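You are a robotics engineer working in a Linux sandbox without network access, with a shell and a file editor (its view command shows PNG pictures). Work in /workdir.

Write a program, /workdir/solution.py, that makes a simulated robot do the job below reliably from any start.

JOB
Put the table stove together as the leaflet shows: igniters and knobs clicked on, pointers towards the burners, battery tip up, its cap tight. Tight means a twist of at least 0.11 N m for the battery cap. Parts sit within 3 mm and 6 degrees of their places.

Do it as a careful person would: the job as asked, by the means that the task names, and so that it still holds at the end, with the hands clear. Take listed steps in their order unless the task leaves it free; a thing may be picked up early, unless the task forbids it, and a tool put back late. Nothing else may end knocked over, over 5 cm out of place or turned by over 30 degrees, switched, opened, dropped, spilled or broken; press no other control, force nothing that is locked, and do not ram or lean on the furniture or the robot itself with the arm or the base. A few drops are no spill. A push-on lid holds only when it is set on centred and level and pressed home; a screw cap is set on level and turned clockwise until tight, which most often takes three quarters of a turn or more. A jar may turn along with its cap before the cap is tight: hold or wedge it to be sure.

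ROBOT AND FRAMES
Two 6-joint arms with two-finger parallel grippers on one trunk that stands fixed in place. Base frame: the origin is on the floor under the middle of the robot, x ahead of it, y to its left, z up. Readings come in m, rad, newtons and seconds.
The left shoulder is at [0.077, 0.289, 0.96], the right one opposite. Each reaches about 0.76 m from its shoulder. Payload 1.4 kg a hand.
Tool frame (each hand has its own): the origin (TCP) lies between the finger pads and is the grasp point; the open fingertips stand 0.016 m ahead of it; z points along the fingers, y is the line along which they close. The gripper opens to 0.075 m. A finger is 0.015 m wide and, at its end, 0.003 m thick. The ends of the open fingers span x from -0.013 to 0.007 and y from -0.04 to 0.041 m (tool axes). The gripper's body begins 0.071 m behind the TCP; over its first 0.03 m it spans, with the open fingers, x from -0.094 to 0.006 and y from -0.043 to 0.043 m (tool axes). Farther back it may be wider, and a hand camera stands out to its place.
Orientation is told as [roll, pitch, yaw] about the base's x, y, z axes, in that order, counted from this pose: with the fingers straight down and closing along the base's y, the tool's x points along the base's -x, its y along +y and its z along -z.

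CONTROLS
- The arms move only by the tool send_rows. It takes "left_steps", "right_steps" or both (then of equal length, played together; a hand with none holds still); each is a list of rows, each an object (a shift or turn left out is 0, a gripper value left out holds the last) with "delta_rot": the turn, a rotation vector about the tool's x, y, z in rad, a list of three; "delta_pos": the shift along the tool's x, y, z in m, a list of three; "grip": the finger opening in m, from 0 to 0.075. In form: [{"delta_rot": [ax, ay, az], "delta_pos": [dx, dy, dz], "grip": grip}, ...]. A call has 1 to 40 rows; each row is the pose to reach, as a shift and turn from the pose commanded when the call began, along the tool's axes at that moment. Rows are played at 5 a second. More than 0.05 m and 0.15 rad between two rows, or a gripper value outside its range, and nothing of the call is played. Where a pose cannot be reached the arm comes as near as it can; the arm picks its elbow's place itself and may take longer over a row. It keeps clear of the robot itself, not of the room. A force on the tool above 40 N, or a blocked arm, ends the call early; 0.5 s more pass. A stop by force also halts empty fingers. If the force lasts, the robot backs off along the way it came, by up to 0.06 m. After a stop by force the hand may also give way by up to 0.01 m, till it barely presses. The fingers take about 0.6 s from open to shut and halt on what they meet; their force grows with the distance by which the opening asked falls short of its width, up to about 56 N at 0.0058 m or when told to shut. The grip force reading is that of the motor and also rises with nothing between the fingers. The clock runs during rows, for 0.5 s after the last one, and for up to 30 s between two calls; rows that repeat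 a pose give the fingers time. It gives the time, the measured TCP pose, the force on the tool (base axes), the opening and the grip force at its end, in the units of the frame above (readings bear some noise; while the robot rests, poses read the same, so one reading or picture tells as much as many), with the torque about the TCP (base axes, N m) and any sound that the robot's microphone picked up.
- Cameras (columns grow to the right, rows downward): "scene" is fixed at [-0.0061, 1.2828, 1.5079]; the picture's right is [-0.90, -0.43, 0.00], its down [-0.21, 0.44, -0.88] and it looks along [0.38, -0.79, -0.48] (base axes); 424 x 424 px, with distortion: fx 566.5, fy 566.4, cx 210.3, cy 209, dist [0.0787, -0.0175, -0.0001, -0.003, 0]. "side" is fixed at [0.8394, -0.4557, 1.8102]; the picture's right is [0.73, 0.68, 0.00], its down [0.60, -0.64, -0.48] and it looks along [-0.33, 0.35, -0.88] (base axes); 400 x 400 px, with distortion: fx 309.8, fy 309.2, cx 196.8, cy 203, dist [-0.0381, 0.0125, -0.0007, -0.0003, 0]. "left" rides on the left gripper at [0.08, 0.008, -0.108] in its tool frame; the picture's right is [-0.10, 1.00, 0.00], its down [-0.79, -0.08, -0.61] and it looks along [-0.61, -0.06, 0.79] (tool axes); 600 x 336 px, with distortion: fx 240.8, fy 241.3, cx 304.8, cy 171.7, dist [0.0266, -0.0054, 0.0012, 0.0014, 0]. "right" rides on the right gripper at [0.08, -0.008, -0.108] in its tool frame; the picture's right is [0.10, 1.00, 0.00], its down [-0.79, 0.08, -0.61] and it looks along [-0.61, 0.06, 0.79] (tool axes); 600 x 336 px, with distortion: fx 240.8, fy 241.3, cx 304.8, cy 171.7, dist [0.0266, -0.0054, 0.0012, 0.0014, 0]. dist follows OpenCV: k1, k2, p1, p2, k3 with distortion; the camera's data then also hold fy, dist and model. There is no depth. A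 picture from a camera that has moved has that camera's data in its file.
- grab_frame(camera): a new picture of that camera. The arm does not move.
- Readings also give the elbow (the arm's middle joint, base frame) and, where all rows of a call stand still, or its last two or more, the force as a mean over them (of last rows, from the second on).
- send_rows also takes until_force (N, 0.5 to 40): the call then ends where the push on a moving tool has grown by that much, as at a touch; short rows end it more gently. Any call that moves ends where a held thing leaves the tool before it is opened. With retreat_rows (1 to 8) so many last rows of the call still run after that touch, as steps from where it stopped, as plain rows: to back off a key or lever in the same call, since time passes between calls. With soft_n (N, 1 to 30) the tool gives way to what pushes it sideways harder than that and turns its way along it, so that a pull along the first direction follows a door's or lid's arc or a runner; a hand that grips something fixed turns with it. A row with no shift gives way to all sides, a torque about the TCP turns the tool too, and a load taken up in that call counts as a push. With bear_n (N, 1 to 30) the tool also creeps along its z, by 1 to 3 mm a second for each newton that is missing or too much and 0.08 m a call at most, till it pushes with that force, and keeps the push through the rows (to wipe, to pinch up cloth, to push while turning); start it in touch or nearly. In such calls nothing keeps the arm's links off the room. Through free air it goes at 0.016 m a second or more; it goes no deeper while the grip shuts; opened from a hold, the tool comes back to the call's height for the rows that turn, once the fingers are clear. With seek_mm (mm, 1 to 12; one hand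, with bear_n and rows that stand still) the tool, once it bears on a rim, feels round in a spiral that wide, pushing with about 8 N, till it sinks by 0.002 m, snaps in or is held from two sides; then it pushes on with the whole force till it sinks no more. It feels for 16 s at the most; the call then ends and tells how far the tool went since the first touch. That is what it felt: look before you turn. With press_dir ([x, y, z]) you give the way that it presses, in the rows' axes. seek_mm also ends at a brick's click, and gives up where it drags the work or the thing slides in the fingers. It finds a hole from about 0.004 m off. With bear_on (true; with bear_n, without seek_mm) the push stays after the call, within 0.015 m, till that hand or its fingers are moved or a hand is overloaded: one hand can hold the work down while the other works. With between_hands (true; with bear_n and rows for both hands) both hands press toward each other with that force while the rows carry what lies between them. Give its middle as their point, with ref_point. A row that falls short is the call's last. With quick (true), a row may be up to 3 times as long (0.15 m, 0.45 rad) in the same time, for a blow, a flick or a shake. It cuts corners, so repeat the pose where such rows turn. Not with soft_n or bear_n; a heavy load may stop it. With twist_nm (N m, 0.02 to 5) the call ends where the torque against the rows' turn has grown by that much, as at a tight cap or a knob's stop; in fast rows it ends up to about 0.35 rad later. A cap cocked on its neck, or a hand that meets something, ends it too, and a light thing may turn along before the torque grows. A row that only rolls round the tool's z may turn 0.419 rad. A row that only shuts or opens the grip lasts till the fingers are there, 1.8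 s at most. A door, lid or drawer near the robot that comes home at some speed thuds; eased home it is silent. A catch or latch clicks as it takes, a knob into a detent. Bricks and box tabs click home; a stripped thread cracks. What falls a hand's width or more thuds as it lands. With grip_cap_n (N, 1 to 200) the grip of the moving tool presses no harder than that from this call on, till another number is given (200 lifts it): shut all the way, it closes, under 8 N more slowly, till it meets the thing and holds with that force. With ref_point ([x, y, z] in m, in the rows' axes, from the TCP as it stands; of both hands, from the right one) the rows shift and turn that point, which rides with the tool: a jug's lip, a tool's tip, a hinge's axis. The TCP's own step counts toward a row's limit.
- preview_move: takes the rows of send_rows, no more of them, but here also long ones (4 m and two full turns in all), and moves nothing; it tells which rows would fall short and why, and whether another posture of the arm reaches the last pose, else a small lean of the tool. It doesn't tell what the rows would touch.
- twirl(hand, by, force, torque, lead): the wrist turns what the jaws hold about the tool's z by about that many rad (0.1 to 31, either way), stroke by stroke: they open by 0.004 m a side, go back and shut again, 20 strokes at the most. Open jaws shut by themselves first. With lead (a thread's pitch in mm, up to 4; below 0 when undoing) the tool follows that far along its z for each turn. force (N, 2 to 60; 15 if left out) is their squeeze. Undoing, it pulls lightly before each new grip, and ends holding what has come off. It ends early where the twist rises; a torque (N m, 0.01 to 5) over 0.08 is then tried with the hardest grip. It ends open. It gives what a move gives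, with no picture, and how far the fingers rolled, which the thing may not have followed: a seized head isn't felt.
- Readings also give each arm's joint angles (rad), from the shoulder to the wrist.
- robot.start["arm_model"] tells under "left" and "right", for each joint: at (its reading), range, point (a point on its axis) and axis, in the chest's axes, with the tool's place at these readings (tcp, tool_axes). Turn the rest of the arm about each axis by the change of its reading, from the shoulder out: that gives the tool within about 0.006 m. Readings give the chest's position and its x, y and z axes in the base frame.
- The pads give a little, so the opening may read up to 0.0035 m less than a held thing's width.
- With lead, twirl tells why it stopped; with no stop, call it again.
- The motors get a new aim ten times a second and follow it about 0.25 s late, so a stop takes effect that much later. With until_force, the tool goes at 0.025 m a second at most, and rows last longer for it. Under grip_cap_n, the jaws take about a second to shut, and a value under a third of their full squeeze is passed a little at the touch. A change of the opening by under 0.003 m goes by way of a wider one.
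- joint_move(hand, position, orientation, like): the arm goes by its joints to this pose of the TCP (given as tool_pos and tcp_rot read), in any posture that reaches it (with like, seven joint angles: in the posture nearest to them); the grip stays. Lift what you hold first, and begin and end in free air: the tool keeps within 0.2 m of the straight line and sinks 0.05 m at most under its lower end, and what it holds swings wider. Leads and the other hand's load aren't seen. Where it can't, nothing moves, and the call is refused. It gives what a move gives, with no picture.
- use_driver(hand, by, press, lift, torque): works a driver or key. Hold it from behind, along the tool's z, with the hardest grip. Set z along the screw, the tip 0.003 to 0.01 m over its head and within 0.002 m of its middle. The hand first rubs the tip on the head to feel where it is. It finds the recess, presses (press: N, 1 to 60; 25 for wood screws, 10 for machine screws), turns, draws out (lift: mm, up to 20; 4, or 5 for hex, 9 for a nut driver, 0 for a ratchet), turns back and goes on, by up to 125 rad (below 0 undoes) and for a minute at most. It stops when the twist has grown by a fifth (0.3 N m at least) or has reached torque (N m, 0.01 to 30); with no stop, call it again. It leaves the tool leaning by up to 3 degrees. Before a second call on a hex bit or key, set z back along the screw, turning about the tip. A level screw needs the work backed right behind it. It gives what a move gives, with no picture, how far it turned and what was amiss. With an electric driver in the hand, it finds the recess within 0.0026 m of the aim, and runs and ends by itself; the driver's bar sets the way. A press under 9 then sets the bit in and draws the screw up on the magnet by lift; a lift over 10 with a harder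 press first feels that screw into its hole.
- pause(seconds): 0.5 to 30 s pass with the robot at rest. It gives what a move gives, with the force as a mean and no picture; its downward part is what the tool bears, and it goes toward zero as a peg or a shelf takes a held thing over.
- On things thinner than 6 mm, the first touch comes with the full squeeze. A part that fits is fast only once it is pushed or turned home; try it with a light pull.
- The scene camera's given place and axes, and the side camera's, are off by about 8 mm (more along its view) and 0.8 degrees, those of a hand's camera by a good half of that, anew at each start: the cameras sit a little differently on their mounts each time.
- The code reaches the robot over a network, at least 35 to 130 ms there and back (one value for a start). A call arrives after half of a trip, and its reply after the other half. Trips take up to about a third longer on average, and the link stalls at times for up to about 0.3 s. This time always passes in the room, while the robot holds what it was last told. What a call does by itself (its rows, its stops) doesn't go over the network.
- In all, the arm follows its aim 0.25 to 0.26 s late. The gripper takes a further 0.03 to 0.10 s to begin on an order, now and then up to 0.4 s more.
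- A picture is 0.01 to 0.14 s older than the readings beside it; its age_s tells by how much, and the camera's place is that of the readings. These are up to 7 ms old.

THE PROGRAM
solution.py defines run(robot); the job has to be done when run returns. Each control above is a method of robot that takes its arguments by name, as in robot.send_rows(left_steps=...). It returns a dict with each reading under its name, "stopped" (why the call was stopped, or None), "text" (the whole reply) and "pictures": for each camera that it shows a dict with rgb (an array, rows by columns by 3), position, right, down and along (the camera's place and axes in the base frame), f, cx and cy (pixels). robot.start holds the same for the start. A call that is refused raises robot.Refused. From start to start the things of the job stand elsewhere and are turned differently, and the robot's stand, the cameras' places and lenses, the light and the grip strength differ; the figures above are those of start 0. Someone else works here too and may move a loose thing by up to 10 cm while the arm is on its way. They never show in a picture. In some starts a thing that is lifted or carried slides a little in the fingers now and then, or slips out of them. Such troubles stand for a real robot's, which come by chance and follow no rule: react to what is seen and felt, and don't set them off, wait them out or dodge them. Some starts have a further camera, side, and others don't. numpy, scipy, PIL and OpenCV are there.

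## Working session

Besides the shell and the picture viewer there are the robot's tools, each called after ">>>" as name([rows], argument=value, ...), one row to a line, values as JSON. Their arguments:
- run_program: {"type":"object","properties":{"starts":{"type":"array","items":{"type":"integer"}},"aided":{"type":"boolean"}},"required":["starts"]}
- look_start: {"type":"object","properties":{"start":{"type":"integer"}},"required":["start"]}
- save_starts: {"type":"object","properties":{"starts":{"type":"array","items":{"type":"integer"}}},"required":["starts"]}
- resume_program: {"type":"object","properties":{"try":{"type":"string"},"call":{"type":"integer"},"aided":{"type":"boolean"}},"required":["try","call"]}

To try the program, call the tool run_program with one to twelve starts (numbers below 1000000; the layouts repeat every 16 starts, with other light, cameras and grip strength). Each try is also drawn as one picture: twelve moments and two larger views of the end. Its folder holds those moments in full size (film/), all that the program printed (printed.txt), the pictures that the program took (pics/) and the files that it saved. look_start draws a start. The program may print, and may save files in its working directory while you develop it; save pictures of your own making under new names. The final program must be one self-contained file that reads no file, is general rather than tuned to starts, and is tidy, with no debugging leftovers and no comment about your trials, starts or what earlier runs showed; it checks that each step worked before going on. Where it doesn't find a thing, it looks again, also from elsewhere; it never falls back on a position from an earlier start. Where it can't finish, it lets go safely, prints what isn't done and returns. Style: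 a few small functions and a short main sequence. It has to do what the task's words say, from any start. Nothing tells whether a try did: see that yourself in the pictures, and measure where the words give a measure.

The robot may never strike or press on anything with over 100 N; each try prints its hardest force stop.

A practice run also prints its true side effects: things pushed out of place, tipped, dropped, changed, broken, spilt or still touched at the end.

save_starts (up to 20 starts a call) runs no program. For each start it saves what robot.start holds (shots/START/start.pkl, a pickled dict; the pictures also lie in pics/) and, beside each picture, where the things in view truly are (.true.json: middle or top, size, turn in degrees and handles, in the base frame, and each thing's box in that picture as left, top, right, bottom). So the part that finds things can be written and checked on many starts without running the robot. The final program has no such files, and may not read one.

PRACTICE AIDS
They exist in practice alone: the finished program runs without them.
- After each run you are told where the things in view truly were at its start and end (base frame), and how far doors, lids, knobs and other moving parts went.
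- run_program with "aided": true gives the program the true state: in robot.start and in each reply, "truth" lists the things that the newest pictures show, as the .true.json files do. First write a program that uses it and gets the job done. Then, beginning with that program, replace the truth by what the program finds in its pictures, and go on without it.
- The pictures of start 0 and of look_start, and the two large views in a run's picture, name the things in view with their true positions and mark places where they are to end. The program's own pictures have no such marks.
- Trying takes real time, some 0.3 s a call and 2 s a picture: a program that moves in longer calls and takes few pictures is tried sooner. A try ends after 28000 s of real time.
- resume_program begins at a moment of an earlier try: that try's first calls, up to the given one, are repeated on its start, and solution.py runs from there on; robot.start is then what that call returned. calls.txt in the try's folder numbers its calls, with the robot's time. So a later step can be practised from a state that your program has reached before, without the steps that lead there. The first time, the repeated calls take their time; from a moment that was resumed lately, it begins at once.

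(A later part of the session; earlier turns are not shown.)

```bash
cd /workdir; cat src/30_vision.py src/35_finding.py
```

```text
# ---------------------------------------------------------------- fitting shapes to pictures

def camera_pose(picture):
    axes = np.array([picture["right"], picture["down"], picture["along"]]).T
    return pose(picture["position"], Rotation.from_matrix(axes).as_matrix())


def gradients(image, blur=0.8):
    x = np.arange(-3, 4)
    bell = np.exp(-0.5 * (x / blur) ** 2)
    slope, bell = x * bell / (x * x * bell).sum(), bell / bell.sum()
    return cv2.sepFilter2D(image, cv2.CV_32F, slope, bell), cv2.sepFilter2D(image, cv2.CV_32F, bell, slope)


def edge_field(gx, gy, soft=4.0):
    """The edges' directions as cosine and sine of twice their angle, near unit length for a clear edge."""
    power = (gx * gx + gy * gy).sum(-1) + soft ** 2
    return (gx * gx - gy * gy).sum(-1) / power, 2 * (gx * gy).sum(-1) / power


class View:
    """A picture, the pose of its camera, the colour of grey in it, and the pixels that the hand leaves free."""

    def __init__(self, picture, camera, grey=None):
        self.lens, self.rgb, self.camera, self.grey = picture, picture["rgb"], camera, grey
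        self.gx, self.gy = gradients(self.rgb)
        self.free = np.zeros(self.rgb.shape[:2], np.uint8)
        self.free[4:-3, 3:-3] = 1
        self.fields = self.colours = None

    @property
    def eye(self):
        return self.camera[:3, 3]

    def pixel(self, points):
        lens, local = self.lens, (points - self.eye) @ self.camera[:3, :3]
        depth = np.maximum(local[..., 2], 0.005)
        x, y = local[..., 0] / depth, local[..., 1] / depth
        k1, k2, p1, p2 = lens["dist"][:4]
        r2 = np.minimum(x * x + y * y, 3)
        bulge = 1 + k1 * r2 + k2 * r2 * r2
        return np.stack([lens["f"] * (x * bulge + 2 * p1 * x * y + p2 * (r2 + 2 * x * x)) + lens["cx"],
                         lens["fy"] * (y * bulge + p1 * (r2 + 2 * y * y) + 2 * p2 * x * y) + lens["cy"]], -1)

    def at(self, image, pixels):
        u, v = (pixels[..., 0] + 0.5).astype(int), (pixels[..., 1] + 0.5).astype(int)
        return image[np.clip(v, 0, image.shape[0] - 1), np.clip(u, 0, image.shape[1] - 1)]

    def shows(self, points):
        return (self.at(self.free, self.pixel(points)) > 0) & ((points - self.eye) @ self.camera[:3, 2] > 0.02)

    def edges_near(self, pixels, normals, dark, reach):
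        """Offsets and weights of the three clearest edges along each normal."""
        offsets = np.arange(-reach, reach + 0.01, 0.5)
        grid = (pixels[:, None] + offsets[:, None] * normals[:, None]).astype(np.float32)
        gx, gy = (cv2.remap(g, grid, None, cv2.INTER_CUBIC, borderMode=cv2.BORDER_REPLICATE) for g in (self.gx, self.gy))
        nx, ny = normals.T[..., None, None].astype(np.float32)
        across, along = gx * nx + gy * ny, norm(gy * nx - gx * ny)
        across = np.where(dark[:, None], across.sum(-1) / 3 ** 0.5, norm(across))
        before, here, after = across[:, :-2], across[:, 1:-1], across[:, 2:]
        peaks = np.where((here >= before) & (here > after), np.maximum(here - 1.3 * along[:, 1:-1], 0), 0)
        places = offsets[1:-1] + 0.25 * (before - after) / np.minimum(before - 2 * here + after, -1e-6)
        best = np.argsort(-peaks, 1)[:, :3]
        peaks = np.take_along_axis(peaks, best, 1)
        return np.take_along_axis(places, best, 1), peaks ** 2 / (peaks ** 2 + 9) * np.sqrt(peaks / (peaks[:, :1] + 1e-6))

    def rough_match(self, pixels, normals, dark):
        """How well each set of pixels lies on edges that run across the normals."""
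        if self.fields is None:
            gx, gy = self.gx.sum(-1), self.gy.sum(-1)
            length = np.sqrt(gx * gx + gy * gy + 20 ** 2)
            fields = np.dstack([*edge_field(self.gx, self.gy), gx / length, gy / length])
            self.fields = cv2.GaussianBlur(fields * self.free[..., None], (0, 0), 1.2)
        nx, ny = normals.T
        wanted = np.c_[~dark * (nx * nx - ny * ny), ~dark * 2 * nx * ny, dark * nx, dark * ny]
        return np.einsum("snk,nk->s", self.at(self.fields, pixels), wanted.astype(np.float32))


def edges_in(view, things, others=(), motion=np.eye(4)):
    """The edge points of the things that the view shows, once they have moved by `motion`."""
    moved = [(thing.shape, motion @ thing.pose) for thing in things]
    found = []
    for shape, T in moved:
        points, steps, outward = shape.edges(carry(inverse(T), view.eye))
        found.append(np.c_[carry(T, points), steps @ T[:3, :3].T, outward @ T[:3, :3].T, np.full(len(points), shape.dark)])
    found = np.vstack(found)
    found = found[view.shows(found[:, :3])]
    for shape, T in moved + [(thing.shape, thing.pose) for thing in others]:
        back = inverse(T)
        found = found[~shape.hides(carry(back, found[:, :3]), carry(back, view.eye))]
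    back = inverse(motion)
    return SimpleNamespace(points=carry(back, found[:, :3]), steps=found[:, 3:6] @ back[:3, :3].T,
                           outward=found[:, 6:9] @ back[:3, :3].T, dark=found[:, 9] > 0)


def projected(view, edges, step, pivot):
    """Pixels, normals and lengths of the edge points after the step, and how a further step moves the pixels."""
    motion = nudged(np.eye(4), step, pivot)
    points = carry(motion, edges.points)
    shifts = np.stack([0 * points, 0.01 * edges.steps @ motion[:3, :3].T, 1e-5 * edges.outward @ motion[:3, :3].T,
                       *(1e-5 * axis + 0 * points for axis in np.eye(3))])
    pixels = view.pixel(points + shifts)
    along, outward, by_shift = pixels[1] - pixels[0], pixels[2] - pixels[0], (pixels[3:] - pixels[0]).transpose(1, 2, 0) / 1e-5
    normals = unit(along[:, ::-1] * [-1, 1])
    normals *= np.where((normals * outward).sum(1) < 0, -1, 1)[:, None]
    by_turn = np.cross((points - pivot - step[:3])[:, None], by_shift)
    return pixels[0], normals, 100 * norm(along), np.concatenate([by_shift, by_turn], -1)


def refine(view, edges, pivot, cov, step, scales):
    """Draws the edge points to the picture's edges; cov holds the step near zero.

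    Blur lets outlines look a little fatter or thinner, so a seventh unknown moves all of them outwards.
    """
    prior, step = np.linalg.inv(block_diag(cov + 1e-12 * np.eye(6), 0.35 ** 2)), np.r_[step, 0]
    for scale in scales:
        pixels, normals, lengths, moves = projected(view, edges, step[:6], pivot)
        slopes = np.c_[np.einsum("nk,nki->ni", normals, moves), np.ones(len(pixels))]
        offsets, weights = view.edges_near(pixels + step[6] * normals, normals, edges.dark, max(2.5 * scale, 2.5))
        trust, change = np.minimum(lengths / 3, 1)[:, None] / max(scale, 2) ** 2, np.zeros(7)
        for _ in range(4):
            pull = weights * np.exp(-0.5 * ((offsets - (slopes @ change)[:, None]) / scale) ** 2)
            pull *= trust / (pull.sum(1, keepdims=True) + 0.15)
            information = (slopes.T * pull.sum(1)) @ slopes + prior
            change = np.linalg.solve(information, slopes.T @ (pull * offsets).sum(1) - prior @ step)
        step = step + change
    met = (weights * np.exp(-0.5 * ((offsets - (slopes @ change)[:, None]) / 0.7) ** 2)).max(1)
    return SimpleNamespace(step=step[:6], cov=np.linalg.inv(information)[:6, :6], support=met @ lengths / lengths.sum(),
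                           length=lengths.sum(), surprise=np.sqrt(step @ prior @ step))


def rough_steps(view, edges, pivot, start, cov, count):
    """The most promising among many steps drawn from cov round the start."""
    some = slice(None, None, 1 + len(edges.points) // 150)
    pixels, normals, _, moves = (a[some] for a in projected(view, edges, start, pivot))
    steps = np.random.default_rng(0).multivariate_normal(np.zeros(6), cov, 300 * count, method="eigh")
    shifts = (steps @ moves.reshape(-1, 6).T).astype(np.float32).reshape(len(steps), -1, 2)
    scores = view.rough_match(pixels.astype(np.float32) + shifts, normals, edges.dark[some])
    return start + steps[np.argsort(-scores)[:count]]


def fit(view, things, pivot, cov, others=(), tries=4, start=np.zeros(6), search=None):
    """The step about the pivot that lays the things on the picture's edges, and the share of them that is met."""
    nothing = SimpleNamespace(step=np.zeros(6), cov=cov, support=0.0, length=0.0, surprise=0.0)
    edges = edges_in(view, things, others, nudged(np.eye(4), start, pivot))
    if len(edges.points) < 12:
        return nothing
    starts = [start, *(rough_steps(view, edges, pivot, start, cov if search is None else search, tries) if tries else ())]
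    best = max((refine(view, edges, pivot, cov, step, (2.5, 1.5, 1.0)) for step in starts),
               key=lambda found: found.support - 0.004 * found.surprise ** 2)
    edges = edges_in(view, things, others, nudged(np.eye(4), best.step, pivot))
    return refine(view, edges, pivot, cov, best.step, (1.5, 1.0, 0.7, 0.5)) if len(edges.points) >= 12 else nothing


class Plane:
    """A view laid flat on a level plane over the table. Its weights fade with distance, and are zero where it is hidden."""
    CELL = 2 * MM
    X, Y = np.arange(0.1, 0.9, CELL), np.arange(-0.8, 0.8, CELL)

    def __init__(self, view, height, stove=None):
        rows, columns = abs(self.X - view.eye[0]) < 0.42, abs(self.Y - view.eye[1]) < 0.42
        x, y, self.cells = self.X[rows], self.Y[columns], np.ix_(rows, columns)
        self.points = np.dstack([*np.meshgrid(x, y, indexing="ij"), np.full((len(x), len(y)), height)]).astype(np.float32)
        self.pixels, free = view.pixel(self.points).astype(np.float32), view.free.copy()
        if stove and height < PLATE_Z:
            outline = view.pixel(carry(stove.pose, lattice((-110, 110, 6), (-190, 190, 9), ((height - PLATE_Z) / MM, 0, 2))))
            cv2.fillConvexPoly(free, cv2.convexHull(outline.astype(np.int32)), 0)
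        self.free = np.float32(view.shows(self.points) * view.at(free, self.pixels))
        self.weights = self.free * np.float32(np.exp(-(norm(self.points - view.eye) / 0.3) ** 2) * 2.7)
        self.rgb = self.laid(view.rgb)
        self.field = [f * self.free for f in edge_field(*gradients(self.rgb))]

    def laid(self, image):
        return cv2.remap(image, self.pixels, None, cv2.INTER_LINEAR, borderMode=cv2.BORDER_REPLICATE)

    def grid(self, radius):
        reach = int(radius / self.CELL) + 3
        return np.mgrid[-reach:reach + 1, -reach:reach + 1].astype(np.float32) * self.CELL

    def circles(self, radius):
        """For each place, how much of a circle round it runs along edges."""
        down, across = self.grid(radius)
        ring = np.exp(-0.5 * ((np.hypot(down, across) - radius) / (1.5 * MM)) ** 2)
        twice = 2 * np.arctan2(down, across)
        votes = sum(cv2.filter2D(f, -1, ring * g(twice)) for f, g in zip(self.field, (np.cos, np.sin)))
        return votes / ring.sum()

    def mean(self, image, inner, outer):
        """For each place, the image's mean over a ring round it."""
        radius = np.hypot(*self.grid(outer))
        ring = ((radius >= inner) & (radius <= outer)).astype(np.float32)
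        return cv2.filter2D(image * self.free, -1, ring / ring.sum())

    def peaks(self, score, count, apart):
        size = int(apart / self.CELL) | 1
        rows, columns = np.nonzero(score >= cv2.dilate(score, np.ones((size, size))).clip(1e-3))
        best = np.argsort(-score[rows, columns])[:count]
        return [(score[i, j], self.points[i, j].astype(float)) for i, j in zip(rows[best], columns[best])]


# ---------------------------------------------------------------- finding parts

def ramp(x, zero, one):
    return np.clip((x - zero) / (one - zero), 0, 1)


def mat_colour(view, stove):
    """The colour of the grey mat, as the plate's cream shows it."""
    points = carry(stove.pose, lattice((-100, 100, 12), (-180, 180, 20), (0, 0, 1)))
    return np.percentile(view.at(view.rgb, view.pixel(points[view.shows(points)])), 65, axis=0) / [1.62, 1.56, 1.41]


def colours_of(view):
    """How much each pixel is of each colour."""
    if view.colours is None:
        r, g, b = np.moveaxis(view.rgb / view.grey.astype(np.float32), -1, 0)
        light = (r + g + b) / 3
        red, yellow = (r - g) / (light + 0.05), (g - b) / (light + 0.05)
        plain = ramp(np.hypot(red, yellow), 0.26, 0.14)
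        spot = view.rgb[..., 2] / (cv2.medianBlur(view.rgb[..., 2].copy(), 55) + np.float32(1))
        view.colours = {
            "dark": ramp(light, 0.75, 0.45) * ramp(np.hypot(red, yellow), 0.45, 0.25),
            "grey": ramp(light, 0.35, 0.55) * plain,
            "white": ramp(spot, 1.08, 1.3) * ramp(b, 0.75, 1.05) * plain,
            "wood": ramp(red + yellow, 0.15, 0.3),
            "red": ramp(red, 0.3, 0.55) * ramp(yellow, 0.28, 0.15),
            "orange": ramp(red, 0.45, 0.65) * ramp(yellow, 0.15, 0.28),
            "brass": ramp(yellow, 0.33, 0.48) * ramp(red, 0.6, 0.45) * ramp(red, -0.05, 0.05),
            "green": ramp(yellow - red, 0.1, 0.3) * ramp(red, 0.08, -0.04)}
    return view.colours


class Part:
    """A loose part, its pose, and the doubt about that as the covariance of a step about its middle."""

    def __init__(self, kind, T, cov, shape=None):
        self.kind, self.shape, self.pose, self.cov = kind, shape or kind.shape, T, cov

    @property
    def middle(self):
        return carry(self.pose, UP * self.shape.top / 2)

    @property
    def lying(self):
        return tilt_of(self.pose) > 50 * DEG

    def shown(self, view, others):
        """The share of the part that the view shows."""
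        points = carry(self.pose, self.shape.points[::5])
        return visible(view, points, others).mean()

    def painted(self, view, T, others):
        """How well the colours agree with the part at this pose."""
        shares, ring = [], turns(UP, np.arange(24) * np.pi / 12)[:, :3, 0]
        for colour, inner, outer, z in self.kind.paint:
            if colour == "white" and self.lying:
                inner, outer, z = 6, 6, 11
            points = carry(T, (ring * np.resize(np.linspace(inner, outer, 5), 24)[:, None] + UP * z) * MM)
            points = points[visible(view, points, [placed(self.shape, T), *others])]
            if len(points):
                shares.append(view.at(colours_of(view)[colour], view.pixel(points)).mean())
        return np.mean(shares) if shares else 0.0

    def match(self, view, others, slack, tries=2):
        """Fits the part to a view whose own place is in doubt by `slack`; the score tells how well that went."""
        found = fit(view, [self], self.middle, self.cov + slack, others, tries)
        found.score = found.support * ramp(self.painted(view, nudged(self.pose, found.step, self.middle), others), 0.05, 0.6)
        return found

    def take_in(self, found, slack):
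        prior = self.cov + slack
        gain = self.cov @ np.linalg.inv(prior)
        self.pose = nudged(self.pose, gain @ found.step, self.middle)
        self.cov = self.cov - gain @ (prior - found.cov) @ gain.T


def in_sight(eye, points, things):
    """Whether none of the things stands between the eye and each point."""
    clear = np.ones(len(points), bool)
    for thing in things:
        back = inverse(thing.pose)
        clear &= ~thing.shape.hides(carry(back, points), carry(back, eye))
    return clear


def visible(view, points, things):
    return view.shows(points) & in_sight(view.eye, points, things)


def stove_guesses(view):
    """Poses of the stove that put its two burner seats on circles in the picture."""
    plane, apart = Plane(view, PLATE_Z + SEAT_TOP * MM), 2 * SIDE_Y * MM
    large, small = (plane.peaks(plane.circles(r), 7, 0.04) for r in STOVE.discs[[0, 4], 1])
    pairs = sorted(((s + t, a, b) for s, a in large for t, b in small if abs(norm(a - b) - apart) < 0.035), key=lambda pair: -pair[0])
    return [pose(view.eye + ((a + b) / 2 - view.eye) * apart / norm(a - b), UP * np.arctan2(b[0] - a[0], a[1] - b[1]))
            @ pose(np.array([-SEAT_X, 0, -SEAT_TOP]) * MM) for _, a, b in pairs[:4]]


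def stove_sighting(view):
    """The stove's pose as it appears in the view, or None."""
    for seen in stove_guesses(view):
        for needed in (0.15, 0.25, 0.6):
            pivot = carry(seen, [SEAT_X * MM, 0, 0])
            found = fit(view, [placed(STOVE, seen)], pivot, spread([3, 3, 5], [3, 3.5, 1.2]), tries=12)
            seen = nudged(seen, found.step, pivot)
            if found.support < needed:
                break
        else:
            return seen
    return None


def blended(layers):
    """The weighted mean of maps over the table, each given as its plane, values and weights."""
    total, weight = np.zeros((2, len(Plane.X), len(Plane.Y)), np.float32)
    for plane, values, weights in layers:
        total[plane.cells] += values * weights
        weight[plane.cells] += weights
    return total, weight


def mat_under(stove, views):
    """The mat, laid round the stove so that the table's wood begins at its edges."""
    layers = []
    for view in views:
        plane = Plane(view, MAT_Z, stove)
        layers.append((plane, plane.laid(colours_of(view)["wood"]), plane.weights))
    maps = np.dstack(blended(layers))

    def best_shift(T, axis):
        half, other = MAT.bars[0, 1, [axis, 1 - axis]] / MM
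        spans = ((-half - 110, half + 110, int(half) + 111), (-other, other, 120))
        cells = (carry(T, lattice(*spans[::1 - 2 * axis], (0, 0, 1)))[:, 1::-1] - [Plane.Y[0], Plane.X[0]]) / Plane.CELL
        shape = (spans[1 - axis][2], spans[axis][2], 2)
        wood, weight = cv2.remap(maps, np.float32(cells).reshape(shape), None, cv2.INTER_LINEAR).sum(axis).T
        rise = np.convolve(wood / (weight + 1), [1, 1, 1, 1, 0, -1, -1, -1, -1], "same")
        scores = rise[int(half):] - rise[:-int(half)]
        return scores.max(), (np.argmax(scores) - 55) * 2 * MM

    options = []
    for yaw in np.arange(-8, 8.1, 0.2) * DEG:
        T = pose([*stove.pose[:2, 3], MAT_Z], UP * yaw) @ pose(-0.02 * AHEAD)
        (along, x), (across, y) = best_shift(T, 0), best_shift(T, 1)
        options.append((2 * along + across, T @ pose([x, y, 0])))
    return placed(MAT, max(options, key=lambda option: option[0])[1])


def likely_places(view, kinds, level):
    """For each kind, where the view looks like such a part standing at about that level, and how much."""
    plane, places = Plane(view, level + 0.012), {}
    for kind in kinds:
        colour, inner, outer, z = kind.paint[0]
        inner, outer, around = (0, 5, 15) if kind.slender else (inner, outer, outer + 5)
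        share = plane.laid(colours_of(view)[colour])
        score = plane.mean(share, inner * MM, outer * MM)
        if colour != "grey":
            score -= plane.mean(share, around * MM, (around + 5) * MM) * (2 if kind.slender else 1)
        if not kind.slender:
            score *= ramp(plane.circles(kind.shape.discs[0, 1]), -0.05, 0.6)
        height = level + z * MM
        places[kind] = [(value, view.eye + (place - view.eye) * (height - view.eye[2]) / (place[2] - view.eye[2]))
                        for value, place in plane.peaks(score, 5 * len(kind.seats), 0.02) if value > 0.1]
    return places


def guesses_at(place, kind, view):
    """The ways in which a part of this kind may stand, lean over the mat's edge or lie, with its paint at the place."""
    ray, z = (place - view.eye) / (place - view.eye)[2], kind.paint[0][3] * MM
    leans = [(0, 0)] + [(0.3, way) for way in np.arange(4) * np.pi / 2 if kind.folds != 4]
    if kind.slender:
        leans = [(0, 0)] + [(np.pi / 2, way) for way in np.arange(12) * np.pi / 6]
    for (lean, way), yaw in itertools.product(leans, (0, 30, 60) if kind.folds == 4 else (0,)):
        turn, lying = pose(turn=UP * way) @ pose(turn=LEFT * lean) @ pose(turn=UP * (yaw * DEG - way)), lean > 1
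        cov = spread([2.5, 2.5, 1], [8, 8, 12 if lying else 1] if lean else [3, 3, 10 if kind.folds == 4 else 1])
        cov[:3, :3] += np.outer(ray, ray) * (5 * MM) ** 2
        cov[:3, :3] += np.outer(turn[:3, 2], turn[:3, 2]) * (lying * 5 * MM) ** 2
        paint_at = place + ray * (kind.shape.radius - z if lying else 0)
        yield Part(kind, pose(paint_at) @ turn @ pose(-UP * (0.42 * kind.shape.top if lying else z)), cov)


def best_pose(guesses, views, others, slack):
    """The guess that the views, in their order, bear out best, improved by them."""
    for part in guesses:
        part.scores, part.score = [], 0
    for view, kept in zip(views, (3, 2, 2, 1, 1)):
        for part in guesses:
            found = part.match(view, others, slack, 1 if len(guesses) > 5 else 2)
            part.scores.append(found.score - 0.004 * found.surprise ** 2)
            if found.score > 0.25:
                part.take_in(found, slack)
            part.score = sum(part.scores) / (len(part.scores) + 0.3) - 0.04 * (tilt_of(part.pose) > 8 * DEG)
        guesses = sorted(guesses, key=lambda part: -part.score)[:kept]
    return guesses[0]


def overlap(part, place, radius=0):
    return norm(part.middle - place) < max(part.shape.radius, radius, 0.012)


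def candidates(kind, views, places, things, slack):
    """Parts of this kind at the places on which the views agree most."""
    def open_to(view, place):
        return norm(view.eye - place) < 0.52 and visible(view, place[None], things)[0]

    votes = [(value, place, view) for view, found in zip(views, places) for value, place in found[kind]
             if open_to(view, place) and not any(overlap(thing, place) for thing in things if isinstance(thing, Part))]
    ranked, parts, taken = [], [], []
    for value, place, view in votes:
        showing = [other for other in views if open_to(other, place)]
        agreeing = sum(max([v for v, p, by in votes if by is other and norm(p - place) < 0.018], default=0) for other in showing)
        ranked.append((agreeing / (len(showing) + 1) + 0.3 * value - 0.3 * norm(view.eye - place), place, view, showing))
    for _, place, view, showing in sorted(ranked, key=lambda entry: -entry[0]):
        if len(taken) < 3 * len(kind.seats) and all(norm(place - other) > max(kind.shape.radius, 0.018) for other in taken):
            taken.append(place)
            guesses = list(guesses_at(place, kind, view))
            showing = [other for other in showing if other is not view and guesses[0].shown(other, things) > 0.6]
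            parts.append(best_pose(guesses, [view, *sorted(showing, key=lambda other: norm(other.eye - place))], things, slack))
    return parts


def find_parts(kinds, views, things, slack=spread(2, 0.5), level=MAT_Z - 0.003):
    """The most convincing parts that fit side by side; `kinds` names each kind as often as it is wanted."""
    places, chosen = [likely_places(view, set(kinds), level) for view in views], []
    for group in ([kind for kind in kinds if kind is not IGNITER], [kind for kind in kinds if kind is IGNITER]):
        parts = [part for kind in dict.fromkeys(group) for part in candidates(kind, views, places, things + chosen, slack)]
        for part in sorted(parts, key=lambda part: -part.score):
            if (part.score > 0.25 and sum(other.kind is part.kind for other in chosen) < kinds.count(part.kind)
                    and not any(overlap(other, part.middle, part.shape.radius) for other in chosen)):
                chosen.append(part)
    return chosen
```

```bash
cd /workdir; cat src/40_hand.py src/50_arm.py src/60_scene.py
```

```text
# ---------------------------------------------------------------- the hand

OPEN = 0.075
# Cuts through a finger, in mm: z, x of its front and of its back, its thickness in front, its set-back behind.
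FINGER = np.array([(15.3, 6.1, -4.9, 2.9, 0), (8, 5.7, -11.8, 4.45, 0), (0, 5.3, -19, 6.2, 0.1),
                   (-8, 4.9, -27, 7.85, 0.8), (-18, 4.3, -36.5, 12.3, 1.5), (-30, 3.7, -48, 18.05, 1.5),
                   (-42, 3, -59.5, 23.8, 1.5), (-49, 2.6, -66, 26.55, 1.5)]) * MM


def finger_corners(gap):
    """By finger and cut, the corners front outside, back inside, front inside and back outside."""
    z, front, back, thick, set_back = FINGER.T
    corners = np.stack([np.c_[front, thick, z], np.c_[back, set_back, z],
                        np.c_[front, 0 * z, z], np.c_[back, set_back + 3 * MM, z]], 1) + gap / 2 * LEFT
    return np.stack([corners, corners * [1, -1, 1]])


def hand_points(gap):
    """Points all over the hand in the tool frame, at one gap or several, and the room that each of them wants."""
    corners = np.vstack([finger_corners(one) for one in np.ravel(gap)])
    corners = np.concatenate([corners, (corners[:, 1:] + corners[:, :-1]) / 2], 1)
    fingers = np.concatenate([corners, (corners[:, :, :2] + corners[:, :, 1::-1]) / 2], 2).reshape(-1, 3)
    body = lattice((-94, 6, 6), (-48, 48, 5), (-105, -68, 2))
    camera = lattice((66, 92, 3), (-20, 20, 3), (-132, -98, 2))
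    wrist = lattice((-75, -10, 2), (-35, 35, 2), (-200, -140, 2))
    points = np.vstack([fingers, body, camera, wrist])
    return points, np.clip(0.07 * (0.012 - points[:, 2]), 0, 0.005)


class FingerOutline:
    """The outline of the open fingers as their camera sees it."""
    dark = True

    def __init__(self, gap):
        rows = []
        for finger, side in zip(finger_corners(gap), (1, -1)):
            for line, outward in ((finger[:, 0], side * LEFT), (finger[:5, 1], -side * LEFT)):
                rows += [(a + (b - a) * t, (b - a) / 6, outward) for a, b in zip(line, line[1:]) for t in np.arange(0.5, 6) / 6]
        self.rows = np.swapaxes(rows, 0, 1)

    def edges(self, eye):
        return self.rows

    def hides(self, points, eye):
        return np.zeros(len(points), bool)


def mask_hand(view, tool, gap):
    corners, half = finger_corners(gap), max(gap / 2 + 0.027, 0.056) / MM
    pieces = [finger[i:i + 2].reshape(-1, 3) for finger in corners for i in range(len(FINGER) - 1)]
    hand = np.zeros_like(view.free)
    for piece in [*pieces, lattice((-3, 4, 2), (-half, half, 2), (-85, -48.5, 2))]:
        cv2.fillConvexPoly(hand, cv2.convexHull(np.round(view.pixel(carry(tool, piece))).astype(np.int32)), 1)
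    view.free[cv2.dilate(hand, cv2.getStructuringElement(cv2.MORPH_ELLIPSE, (7, 7))) > 0] = 0


def true_mount(picture, mount, gap):
    """The camera's pose in the tool frame as the fingers' outline tells it."""
    fingers = placed(FingerOutline(gap))
    found = fit(View(picture, mount), [fingers], mount[:3, 3], spread(5, 0.4), tries=12)
    return inverse(nudged(np.eye(4), found.step, mount[:3, 3])) @ mount


# ---------------------------------------------------------------- the arms

class Trouble(Exception):
    """A step did not work out."""


class Chain:
    """An arm's kinematics: a turret, three parallel joints and a two-joint wrist."""
    USED = [0, 1, 3, 4, 5, 6]

    def __init__(self, start, side):
        model, chest = start["arm_model"][side], pose(start["chest position"], np.array(start["chest axes"]).T)
        self.limits, self.zero = np.array(model["range"])[self.USED], np.array(model["at"])[self.USED]
        self.points = carry(chest, model["point"])[self.USED]
        self.axes = unit(np.array(model["axis"])[self.USED] @ chest[:3, :3].T)
        self.tip = chest @ pose(model["tcp"], Rotation.from_matrix(np.array(model["tool_axes"]).T).as_matrix())
        straight = np.array([0, 0, 0, 0, np.pi / 2, 0])
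        self.tip, self.points, self.axes = self.frames(straight)
        self.zero, self.foot = straight, self.points[0]
        point, axis = self.points[5], self.axes[5]
        self.wrist = point + axis * ((self.points[4] - point) @ axis)
        self.links = np.diff(self.flat(np.vstack([self.points[1:4], self.wrist])))
        self.limits[2, 0] = 0.2 - np.angle(self.links[1] / self.links[0])

    @staticmethod
    def flat(v):
        return v[..., 2] + 1j * v[..., 0]

    def frames(self, q):
        """The tool's pose, and a point and the direction of each joint's axis."""
        T, points, axes = np.eye(4), [], []
        for point, axis, angle in zip(self.points, self.axes, q - self.zero):
            points.append(carry(T, point))
            axes.append(T[:3, :3] @ axis)
            T = T @ pose(point, axis * angle) @ pose(-point)
        return T @ self.tip, np.array(points), np.array(axes)

    def tool(self, q):
        """The tool's pose for one set of joint angles, or for a stack of them."""
        T = np.eye(4)
        for point, axis, angles in zip(self.points, self.axes, (q - self.zero).T):
            T = T @ pose(point) @ turns(axis, angles) @ pose(-point)
        return T @ self.tip

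    def joints(self, tools):
        """The joint angles for a stack of tool poses, elbow up."""
        flat, (upper, fore, last), moved = self.flat, self.links, tools @ inverse(self.tip)
        wrist = (moved[:, :3] @ np.r_[self.wrist, 1]) - self.foot
        heading = np.arctan2(wrist[:, 1], wrist[:, 0])
        turned = (turns(UP, -heading) @ moved)[:, :3, :3]
        roll_axis = turned @ self.axes[5]
        swing = np.arcsin(np.clip(roll_axis @ np.cross(self.axes[4], self.axes[5]), -1, 1))
        pitch = np.angle(flat(roll_axis) / flat(self.axes[5]) * -1j) + np.pi / 2
        span = wrist[:, 2] + 1j * norm(wrist[:, :2]) - flat(self.points[1] - self.foot) - last * np.exp(1j * pitch)
        bend = np.arccos(np.clip((abs(span) ** 2 - abs(upper) ** 2 - abs(fore) ** 2) / (2 * abs(upper * fore)), -1, 1))
        elbow = bend - np.angle(fore / upper)
        shoulder = np.angle(span / (upper + fore * np.exp(1j * elbow)))
        rest = (turns(self.axes[4], -swing) @ turns(LEFT, -pitch))[:, :3, :3] @ turned
        return np.c_[heading * self.axes[0, 2], shoulder, elbow, pitch - shoulder - elbow,
                     swing + np.pi / 2, rotvec(rest) @ self.axes[5]]

    def sag(self, q):
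        """How far the joints give under the arm's weight without their readings showing it."""
        tool, points, axes = self.frames(q)
        masses = np.array([(points[1] + points[2]) / 2, (points[2] + points[3]) / 2, *points[4:], carry(tool, [-0.03, 0, -0.1])])
        weights = np.triu(np.ones((6, 5)), -1) * [9.8, 8.8, 3.9, 3.4, 6.9]
        torques = np.einsum("jm,jmi,ji->j", weights, np.cross(UP, masses - points[:, None]), axes)
        return torques * [0, 1.45, -0.5, 10.8, 12.2, 0] * 0.001

    def room(self, q):
        """How far the joint nearest to a limit is from it."""
        return np.minimum(q - self.limits[:, 0], self.limits[:, 1] - q).min(-1)


class Arm:
    """One arm. Its joints stick, and trail their aim by `droop` plus or minus FRICTION.

    `error` separates its readings from its true pose: joint offsets, a step at the foot, a step at the hand,
    and joint offsets that pass as the arm moves. Pictures of the stove keep it up to date.
    """
    PASSING = np.diag([1.2, 1.2, 1.2, 2, 2, 2]) ** 2 * 1e-6
    UNKNOWN = block_diag(np.eye(6) * 0.03 ** 2, spread([20, 20, 1.5], [0.5, 0.5, 3]), spread(1.4, 0.4), PASSING)
    FASTEST, STIFFNESS = np.repeat([[0.12, 0.2], [80, 20]], 3, axis=1)
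    BACKLASH, SLACK, FRICTION, BACK_OFF = 0.001 * np.array([
        [3.6, 1.5, 0.7, 0.6, 2.5, 1.5], [3, 17, 12, 10, 6, 7], [10, 25, 17, 16, 16, 16], [8, -20, -20, 40, 20, 20]])

    def __init__(self, robot, side):
        self.robot, self.side, self.chain = robot, side, Chain(robot.start, side)
        self.error, self.cov, self.sure = np.zeros(24), self.UNKNOWN.copy(), False
        self.droop, self.grey, self.aim, self.sounds, self.failed = np.zeros(6), None, None, "", []
        self.take_in(robot.start)
        self.looked_from = self.q
        self.picture = robot.start["pictures"][side]
        self.mount = true_mount(self.picture, inverse(self.reading) @ camera_pose(self.picture), self.gap)
        self.ease()

    def take_in(self, reply):
        """Takes in the readings; with no aim known, the arm is taken to aim at the pose that it has."""
        turn = Rotation.from_euler("xyz", reply[self.side + "_tcp_rot"]).as_matrix()
        self.reading = pose(reply[self.side + "_tool_pos"], turn) @ FINGERS_DOWN
        self.aim = self.reading if self.aim is None else self.aim
        read, aimed = self.chain.joints(np.array([self.reading, self.aim]))
        self.q = read + self.chain.sag(read) - self.BACKLASH * np.tanh((aimed - read) / self.SLACK)
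        self.gap, self.sounds = reply[self.side + "_finger_gap"], self.sounds + str(reply.get("heard", ""))

    def corrections(self):
        joints, foot, hand, passing = self.error.reshape(4, 6)
        return joints + passing, nudged(np.eye(4), foot, self.chain.foot), pose(*hand.reshape(2, 3))

    def tool_at(self, q):
        joints, foot, wrist = self.corrections()
        return foot @ self.chain.tool(q + joints) @ wrist

    def joints_for(self, tools):
        joints, foot, wrist = self.corrections()
        q = self.chain.joints((inverse(foot) @ tools @ inverse(wrist)).reshape(-1, 4, 4)) - joints
        return q.reshape(*tools.shape[:-2], 6)

    @property
    def tool(self):
        return self.tool_at(self.q)

    def jacobian(self, pivot):
        joints, foot, _ = self.corrections()
        _, points, axes = self.chain.frames(self.q + joints)
        axes = axes @ foot[:3, :3].T
        return np.c_[np.cross(axes, pivot - carry(foot, points)), axes].T

    def sensitivity(self, pivot):
        """The hand's step about the pivot for a change of each entry of `error`."""
        tool, by_joints = self.tool, self.jacobian(pivot)
        return np.hstack([by_joints, lever(pivot - self.chain.foot), lever(pivot - tool[:3, 3]) @ both_axes(tool), by_joints])

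    def doubt(self, pivot):
        H = self.sensitivity(pivot)
        return H @ self.cov @ H.T

    def correct(self, found, pivot):
        """Takes in that something fixed appeared moved by found.step."""
        seen_from, prior = inverse(nudged(np.eye(4), found.step, pivot)) @ self.tool, self.doubt(pivot)
        gain = self.cov @ self.sensitivity(pivot).T @ np.linalg.inv(prior)
        for _ in range(3):
            self.error += gain @ step_between(self.tool, seen_from, pivot)
        self.cov -= gain @ (prior - found.cov) @ gain.T
        self.cov = (self.cov + self.cov.T) / 2

    def send(self, aims, grip=None, **options):
        """Plays the aims, with further rows where two of them lie too far apart; tells why it was stopped, if it was."""
        poses = [self.aim]
        for aim in aims:
            last = poses[-1]
            step = step_between(last, aim, last[:3, 3])
            count = int(max(norm(step[:3]) / 0.048, norm(step[3:]) / 0.146)) + 1
            poses += [nudged(last, step * (k + 1) / count, last[:3, 3]) for k in range(count)]
        for first in range(1, len(poses), 40):
            shifts = inverse(self.aim) @ poses[first:first + 40]
            rows = [{"delta_pos": T[:3, 3].tolist(), "delta_rot": rotvec(T).tolist(),
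                     **({} if grip is None else {"grip": float(np.clip(grip, 0, OPEN))})} for T in shifts]
            reply = self.robot.send_rows(**{self.side + "_steps": rows}, **options)
            stopped = reply["stopped"] or next((reply[key] for key in reply if "out of reach" in key), None)
            self.aim = None if stopped or "bear_n" in options else self.aim @ shifts[-1]
            aim_lost = self.aim is None
            self.take_in(reply)
            if aim_lost:
                self.ease()
            if stopped:
                return stopped

    def ease(self):
        """Sets the aim anew, at rest where the arm is: rows count from it, and a stop or a push leaves it unknown."""
        aim = self.reading
        turn = Rotation.from_matrix((aim @ FINGERS_DOWN)[:3, :3]).as_euler("xyz")
        with contextlib.suppress(self.robot.Refused):
            reply = self.robot.joint_move(hand=self.side, position=aim[:3, 3].tolist(), orientation=turn.tolist(),
                                          like=np.insert(self.q, 2, 0).tolist())
            self.aim = aim
            self.take_in(reply)

    def aim_for(self, q, motion=np.zeros(6)):
        """The aim that brings the joints to q at the end of this motion."""
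        q = q - self.chain.sag(q) + self.droop + self.FRICTION * np.clip(motion / 0.002, -1, 1)
        return self.chain.tool(np.clip(q, self.chain.limits[:, 0], self.chain.limits[:, 1]))

    def aims_along(self, path, stride):
        if self.chain.room(path[-1]) < -0.06:
            raise Trouble("it is out of reach")
        aims = []
        for last, q in itertools.pairwise(path):
            step = step_between(self.chain.tool(last), self.chain.tool(q), self.chain.tool(last)[:3, 3])
            count = int(max(norm(step[:3]) / stride, norm(step[3:]) / 0.135, *(abs(q - last) / self.FASTEST))) + 1
            aims += [self.aim_for(last + (q - last) * (k + 1) / count, q - last) for k in range(count)]
        return aims

    def follow(self, path, grip=None, stride=0.04, **options):
        """Moves through the joint angles of the path."""
        aims = self.aims_along([self.q, *path], stride)
        return self.send(aims + aims[-1:] * 3, grip, **options)

    def approach(self, goal, grip=None):
        """Comes down to the tool pose slowly and always from the same side, so that the joints trail alike each time."""
        q = self.joints_for(goal)
        aims = self.aims_along([self.q, q + self.BACK_OFF], 0.008) + self.aims_along([q + self.BACK_OFF, q], 0.002)
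        stopped = self.send(aims + aims[-1:] * 2, grip)
        if stopped:
            raise Trouble("the arm was stopped: " + stopped)

    def settle(self, goal, within, grip=None):
        """Approaches the tool pose until the arm gets that near to it, learning from each miss."""
        for _ in range(4):
            self.approach(goal, grip)
            self.learn(self.joints_for(goal))
            if norm((self.tool - goal)[:3, 3] * [1, 1, 0.5]) < within * 1.2:
                return

    def rise(self, by, stride=0.008):
        """Goes up by that much; where a load holds the arm down, it learns by how much."""
        goal = raised(self, self.q, self.tool[2, 3] + by)
        for _ in range(2):
            self.follow([goal], stride=stride)
            if self.tool_at(goal)[2, 3] - self.tool[2, 3] < 0.008:
                return
            self.learn(goal)

    def learn(self, goal):
        self.droop = np.clip(self.droop + 0.7 * np.clip(goal - self.q, -0.04, 0.04), -0.07, 0.07)

    def push(self, q, force):
        """Aims beyond the joint angles q, so that the soft joints press there with the force, as far as they may give."""
        jacobian = self.jacobian(self.tool[:3, 3])
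        give = force @ jacobian[:3] / self.STIFFNESS
        give /= max(1, *norm((jacobian @ give).reshape(2, 3)) / [0.125, 0.32])
        return self.send([self.aim_for(q + give)] * 4)

    def relax(self):
        self.send([self.reading] * 3)

    def grip(self, opening):
        self.send([self.aim], opening)

    def downwards(self):
        return (-UP @ self.aim[:3, :3]).tolist()

    def look(self):
        kept = 0.85 * np.exp(-2 * norm(self.q - self.looked_from))
        fade = np.r_[np.ones(18), np.full(6, kept)]
        self.error, self.cov, self.looked_from = self.error * fade, self.cov * np.outer(fade, fade), self.q
        self.cov[18:, 18:] += (1 - kept ** 2) * self.PASSING
        self.picture = self.robot.grab_frame(camera=self.side)["pictures"][self.side]
        return self.view()

    def view(self, gap=None):
        """The last picture, from where the camera is now taken to be."""
        view = View(self.picture, self.tool @ self.mount, self.grey)
        mask_hand(view, self.tool, self.gap if gap is None else gap)
        return view


# ---------------------------------------------------------------- moving about the table

# The robot's own body, where the arms' readings have it.
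BODY = placed(Shape([(0, 68, 860, 1020, 54, y) for y in (-300, 300)], [((-200, -435, 796), (165, 435, 864))]))


def tool_facing(heading, pitch):
    """Tool poses at the origin whose fingers lean by the pitch from straight down towards the heading."""
    heading, pitch = (a.ravel() for a in np.meshgrid(heading, pitch))
    return turns(UP, heading) @ turns(LEFT, -pitch) @ FINGERS_DOWN


def lifted(tools, by):
    return pose(UP * by) @ tools


def clearance(tools, gap, things, load=None):
    """For each tool pose, how far the hand and its load keep from the things, up to 50 mm."""
    points, room = hand_points(gap)
    if load is not None:
        carried = carry(load.in_hand, load.shape.points[::3])
        points, room = np.vstack([points, carried]), np.r_[room, np.zeros(len(carried))]
    gaps = np.full((len(tools), len(points)), 0.055)
    for thing in things:
        shape, local = thing.shape, inverse(thing.pose) @ tools
        close = np.flatnonzero(norm(local[:, :3, 3] - local[:, :3, 3].clip(*shape.box)) < 0.25)
        spots = carry(local[close], points)
        rows, columns = np.nonzero(((spots > shape.box[0] - 0.05) & (spots < shape.box[1] + 0.05)).all(-1))
        gaps[close[rows], columns] = np.minimum(gaps[close[rows], columns], shape.distance(spots[rows, columns]))
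    return (gaps - room).min(-1).clip(None, 0.05)


def clearance_at(arm, joints, gap, things, load=None):
    """The same for a stack of joint angles, with the robot's body among the things."""
    return np.minimum(clearance(arm.tool_at(joints), gap, things, load), clearance(arm.chain.tool(joints), gap, [BODY], load))


def raised(arm, q, height):
    """Joint angles that hold the tool at the height or above, as nearly over its place at q as the arm can."""
    tool = arm.tool_at(q)
    inward = unit((arm.chain.foot - tool[:3, 3]) * [1, 1, 0])
    options = [nudged(lifted(tool, max(height - tool[2, 3], 0)), np.r_[inward * pull, np.cross(UP, inward) * -lean], tool[:3, 3])
               for lean in (0, 0.15, 0.3, 0.5) for pull in (0, 0.01, -0.01, 0.02, -0.02, 0.04, -0.04, 0.06, 0.09)]
    joints = arm.joints_for(np.array(options))
    return next((q for q in joints if arm.chain.room(q) > 0.02), q)


def route(arm, goal, things, load=None):
    """The lowest path to the goal's joint angles that keeps clear of everything."""
    def slack(path):
        joints = np.vstack([np.linspace(a, b, int(norm(b - a) / 0.04) + 2) for a, b in zip([arm.q, *path], path)])
        places, gaps = arm.tool_at(joints)[:, :3, 3], clearance_at(arm, joints, arm.gap, things, load)
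        wanted = [gaps[i] - 0.001 + 0.25 * norm(places - places[i]) for i in (0, -1)]
        return (gaps - np.minimum(np.minimum(*wanted), 0.04 if load else 0.025)).min()

    ends, tried = arm.tool_at(np.array([arm.q, goal]))[:, :3, 3], []
    level = max(ends[:, 2].max(), PLATE_Z + 0.04 if norm(ends[0] - ends[1]) > 0.12 else 0)
    for lift in (None, 0, 0.02, 0.04, 0.07, 0.1, 0.14, 0.18)[int(ends[:, 2].min() < level - 0.04):]:
        path = [goal] if lift is None else [raised(arm, arm.q, level + lift), raised(arm, goal, level + lift), goal]
        tried.append((slack(path), path))
        if tried[-1][0] >= 0:
            break
    return max(tried, key=lambda entry: entry[0])[1]


def stations(arm, target, distance, things, headings, pitches):
    """Joint angles from which the camera has the target in the free part of its picture, and which of them are usable.

    The headings are counted from the arm's own; they and the pitches are in degrees.
    """
    away = target - arm.chain.foot
    tools = tool_facing(np.arctan2(away[1], away[0]) + headings * DEG, pitches * DEG)
    tools[:, :3, 3] = target - tools[:, :3, :3] @ (arm.mount[:3, 3] + distance * np.array([-0.36, 0, 0.93]))
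    joints = arm.joints_for(tools)
    usable = arm.chain.room(joints) > 0.08
    usable[usable] = clearance_at(arm, joints[usable], OPEN, things) > 0.02
    return joints, usable


def vantage(arm, target, distance, things, heading, pitch):
    """Joint angles for a look at the target from about that distance, heading and pitch; or None."""
    headings, pitches, best = np.arange(-90, 91, 15), np.arange(-25, 46, 5), (np.inf, None)
    for farther in (0, 0.04, 0.09):
        joints, usable = stations(arm, target, distance + farther, things, headings, pitches)
        cost = (abs(pitches - pitch)[:, None] + 0.25 * abs(headings - heading)).ravel() + 400 * farther
        eyes = (arm.tool_at(joints) @ arm.mount)[:, :3, 3]
        for thing in things:
            cost += 60 * thing.shape.hides(carry(inverse(thing.pose), eyes), carry(inverse(thing.pose), target))
        cost[~usable] = np.inf
        best = min(best, (cost.min(), joints[np.argmin(cost)]), key=lambda option: option[0])
    return best[1]


def covering_views(arms, places, stove, things, rng):
    """For each arm, joint angles for looks that between them show each of the places a few times from near."""
    options, shares = [], []
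    for arm in arms:
        blank = arm.view(OPEN)
        for target in rng.permutation(places)[:70]:
            joints, usable = stations(arm, target, rng.uniform(0.25, 0.3), things, rng.uniform(-90, 90, 3), rng.uniform(-25, 40, 4))
            for q in joints[usable]:
                camera = arm.tool_at(q) @ arm.mount
                shown = blank.shows(carry(blank.camera @ inverse(camera), places)) & in_sight(camera[:3, 3], places, [stove])
                options.append((arm, q))
                shares.append(shown * ramp(norm(places - camera[:3, 3]), 0.45, 0.27))
    shares, wanted, chosen = np.array(shares), np.ones(len(places)), []
    while len(chosen) < 24 and (shares @ wanted).max() > 0.004 * len(places):
        best = np.argmax(shares @ wanted)
        chosen.append(options[best])
        wanted, shares[best] = wanted * (1 - 0.7 * shares[best]), 0
    return sorted(chosen, key=lambda option: (option[0].side, option[1][0]))
```

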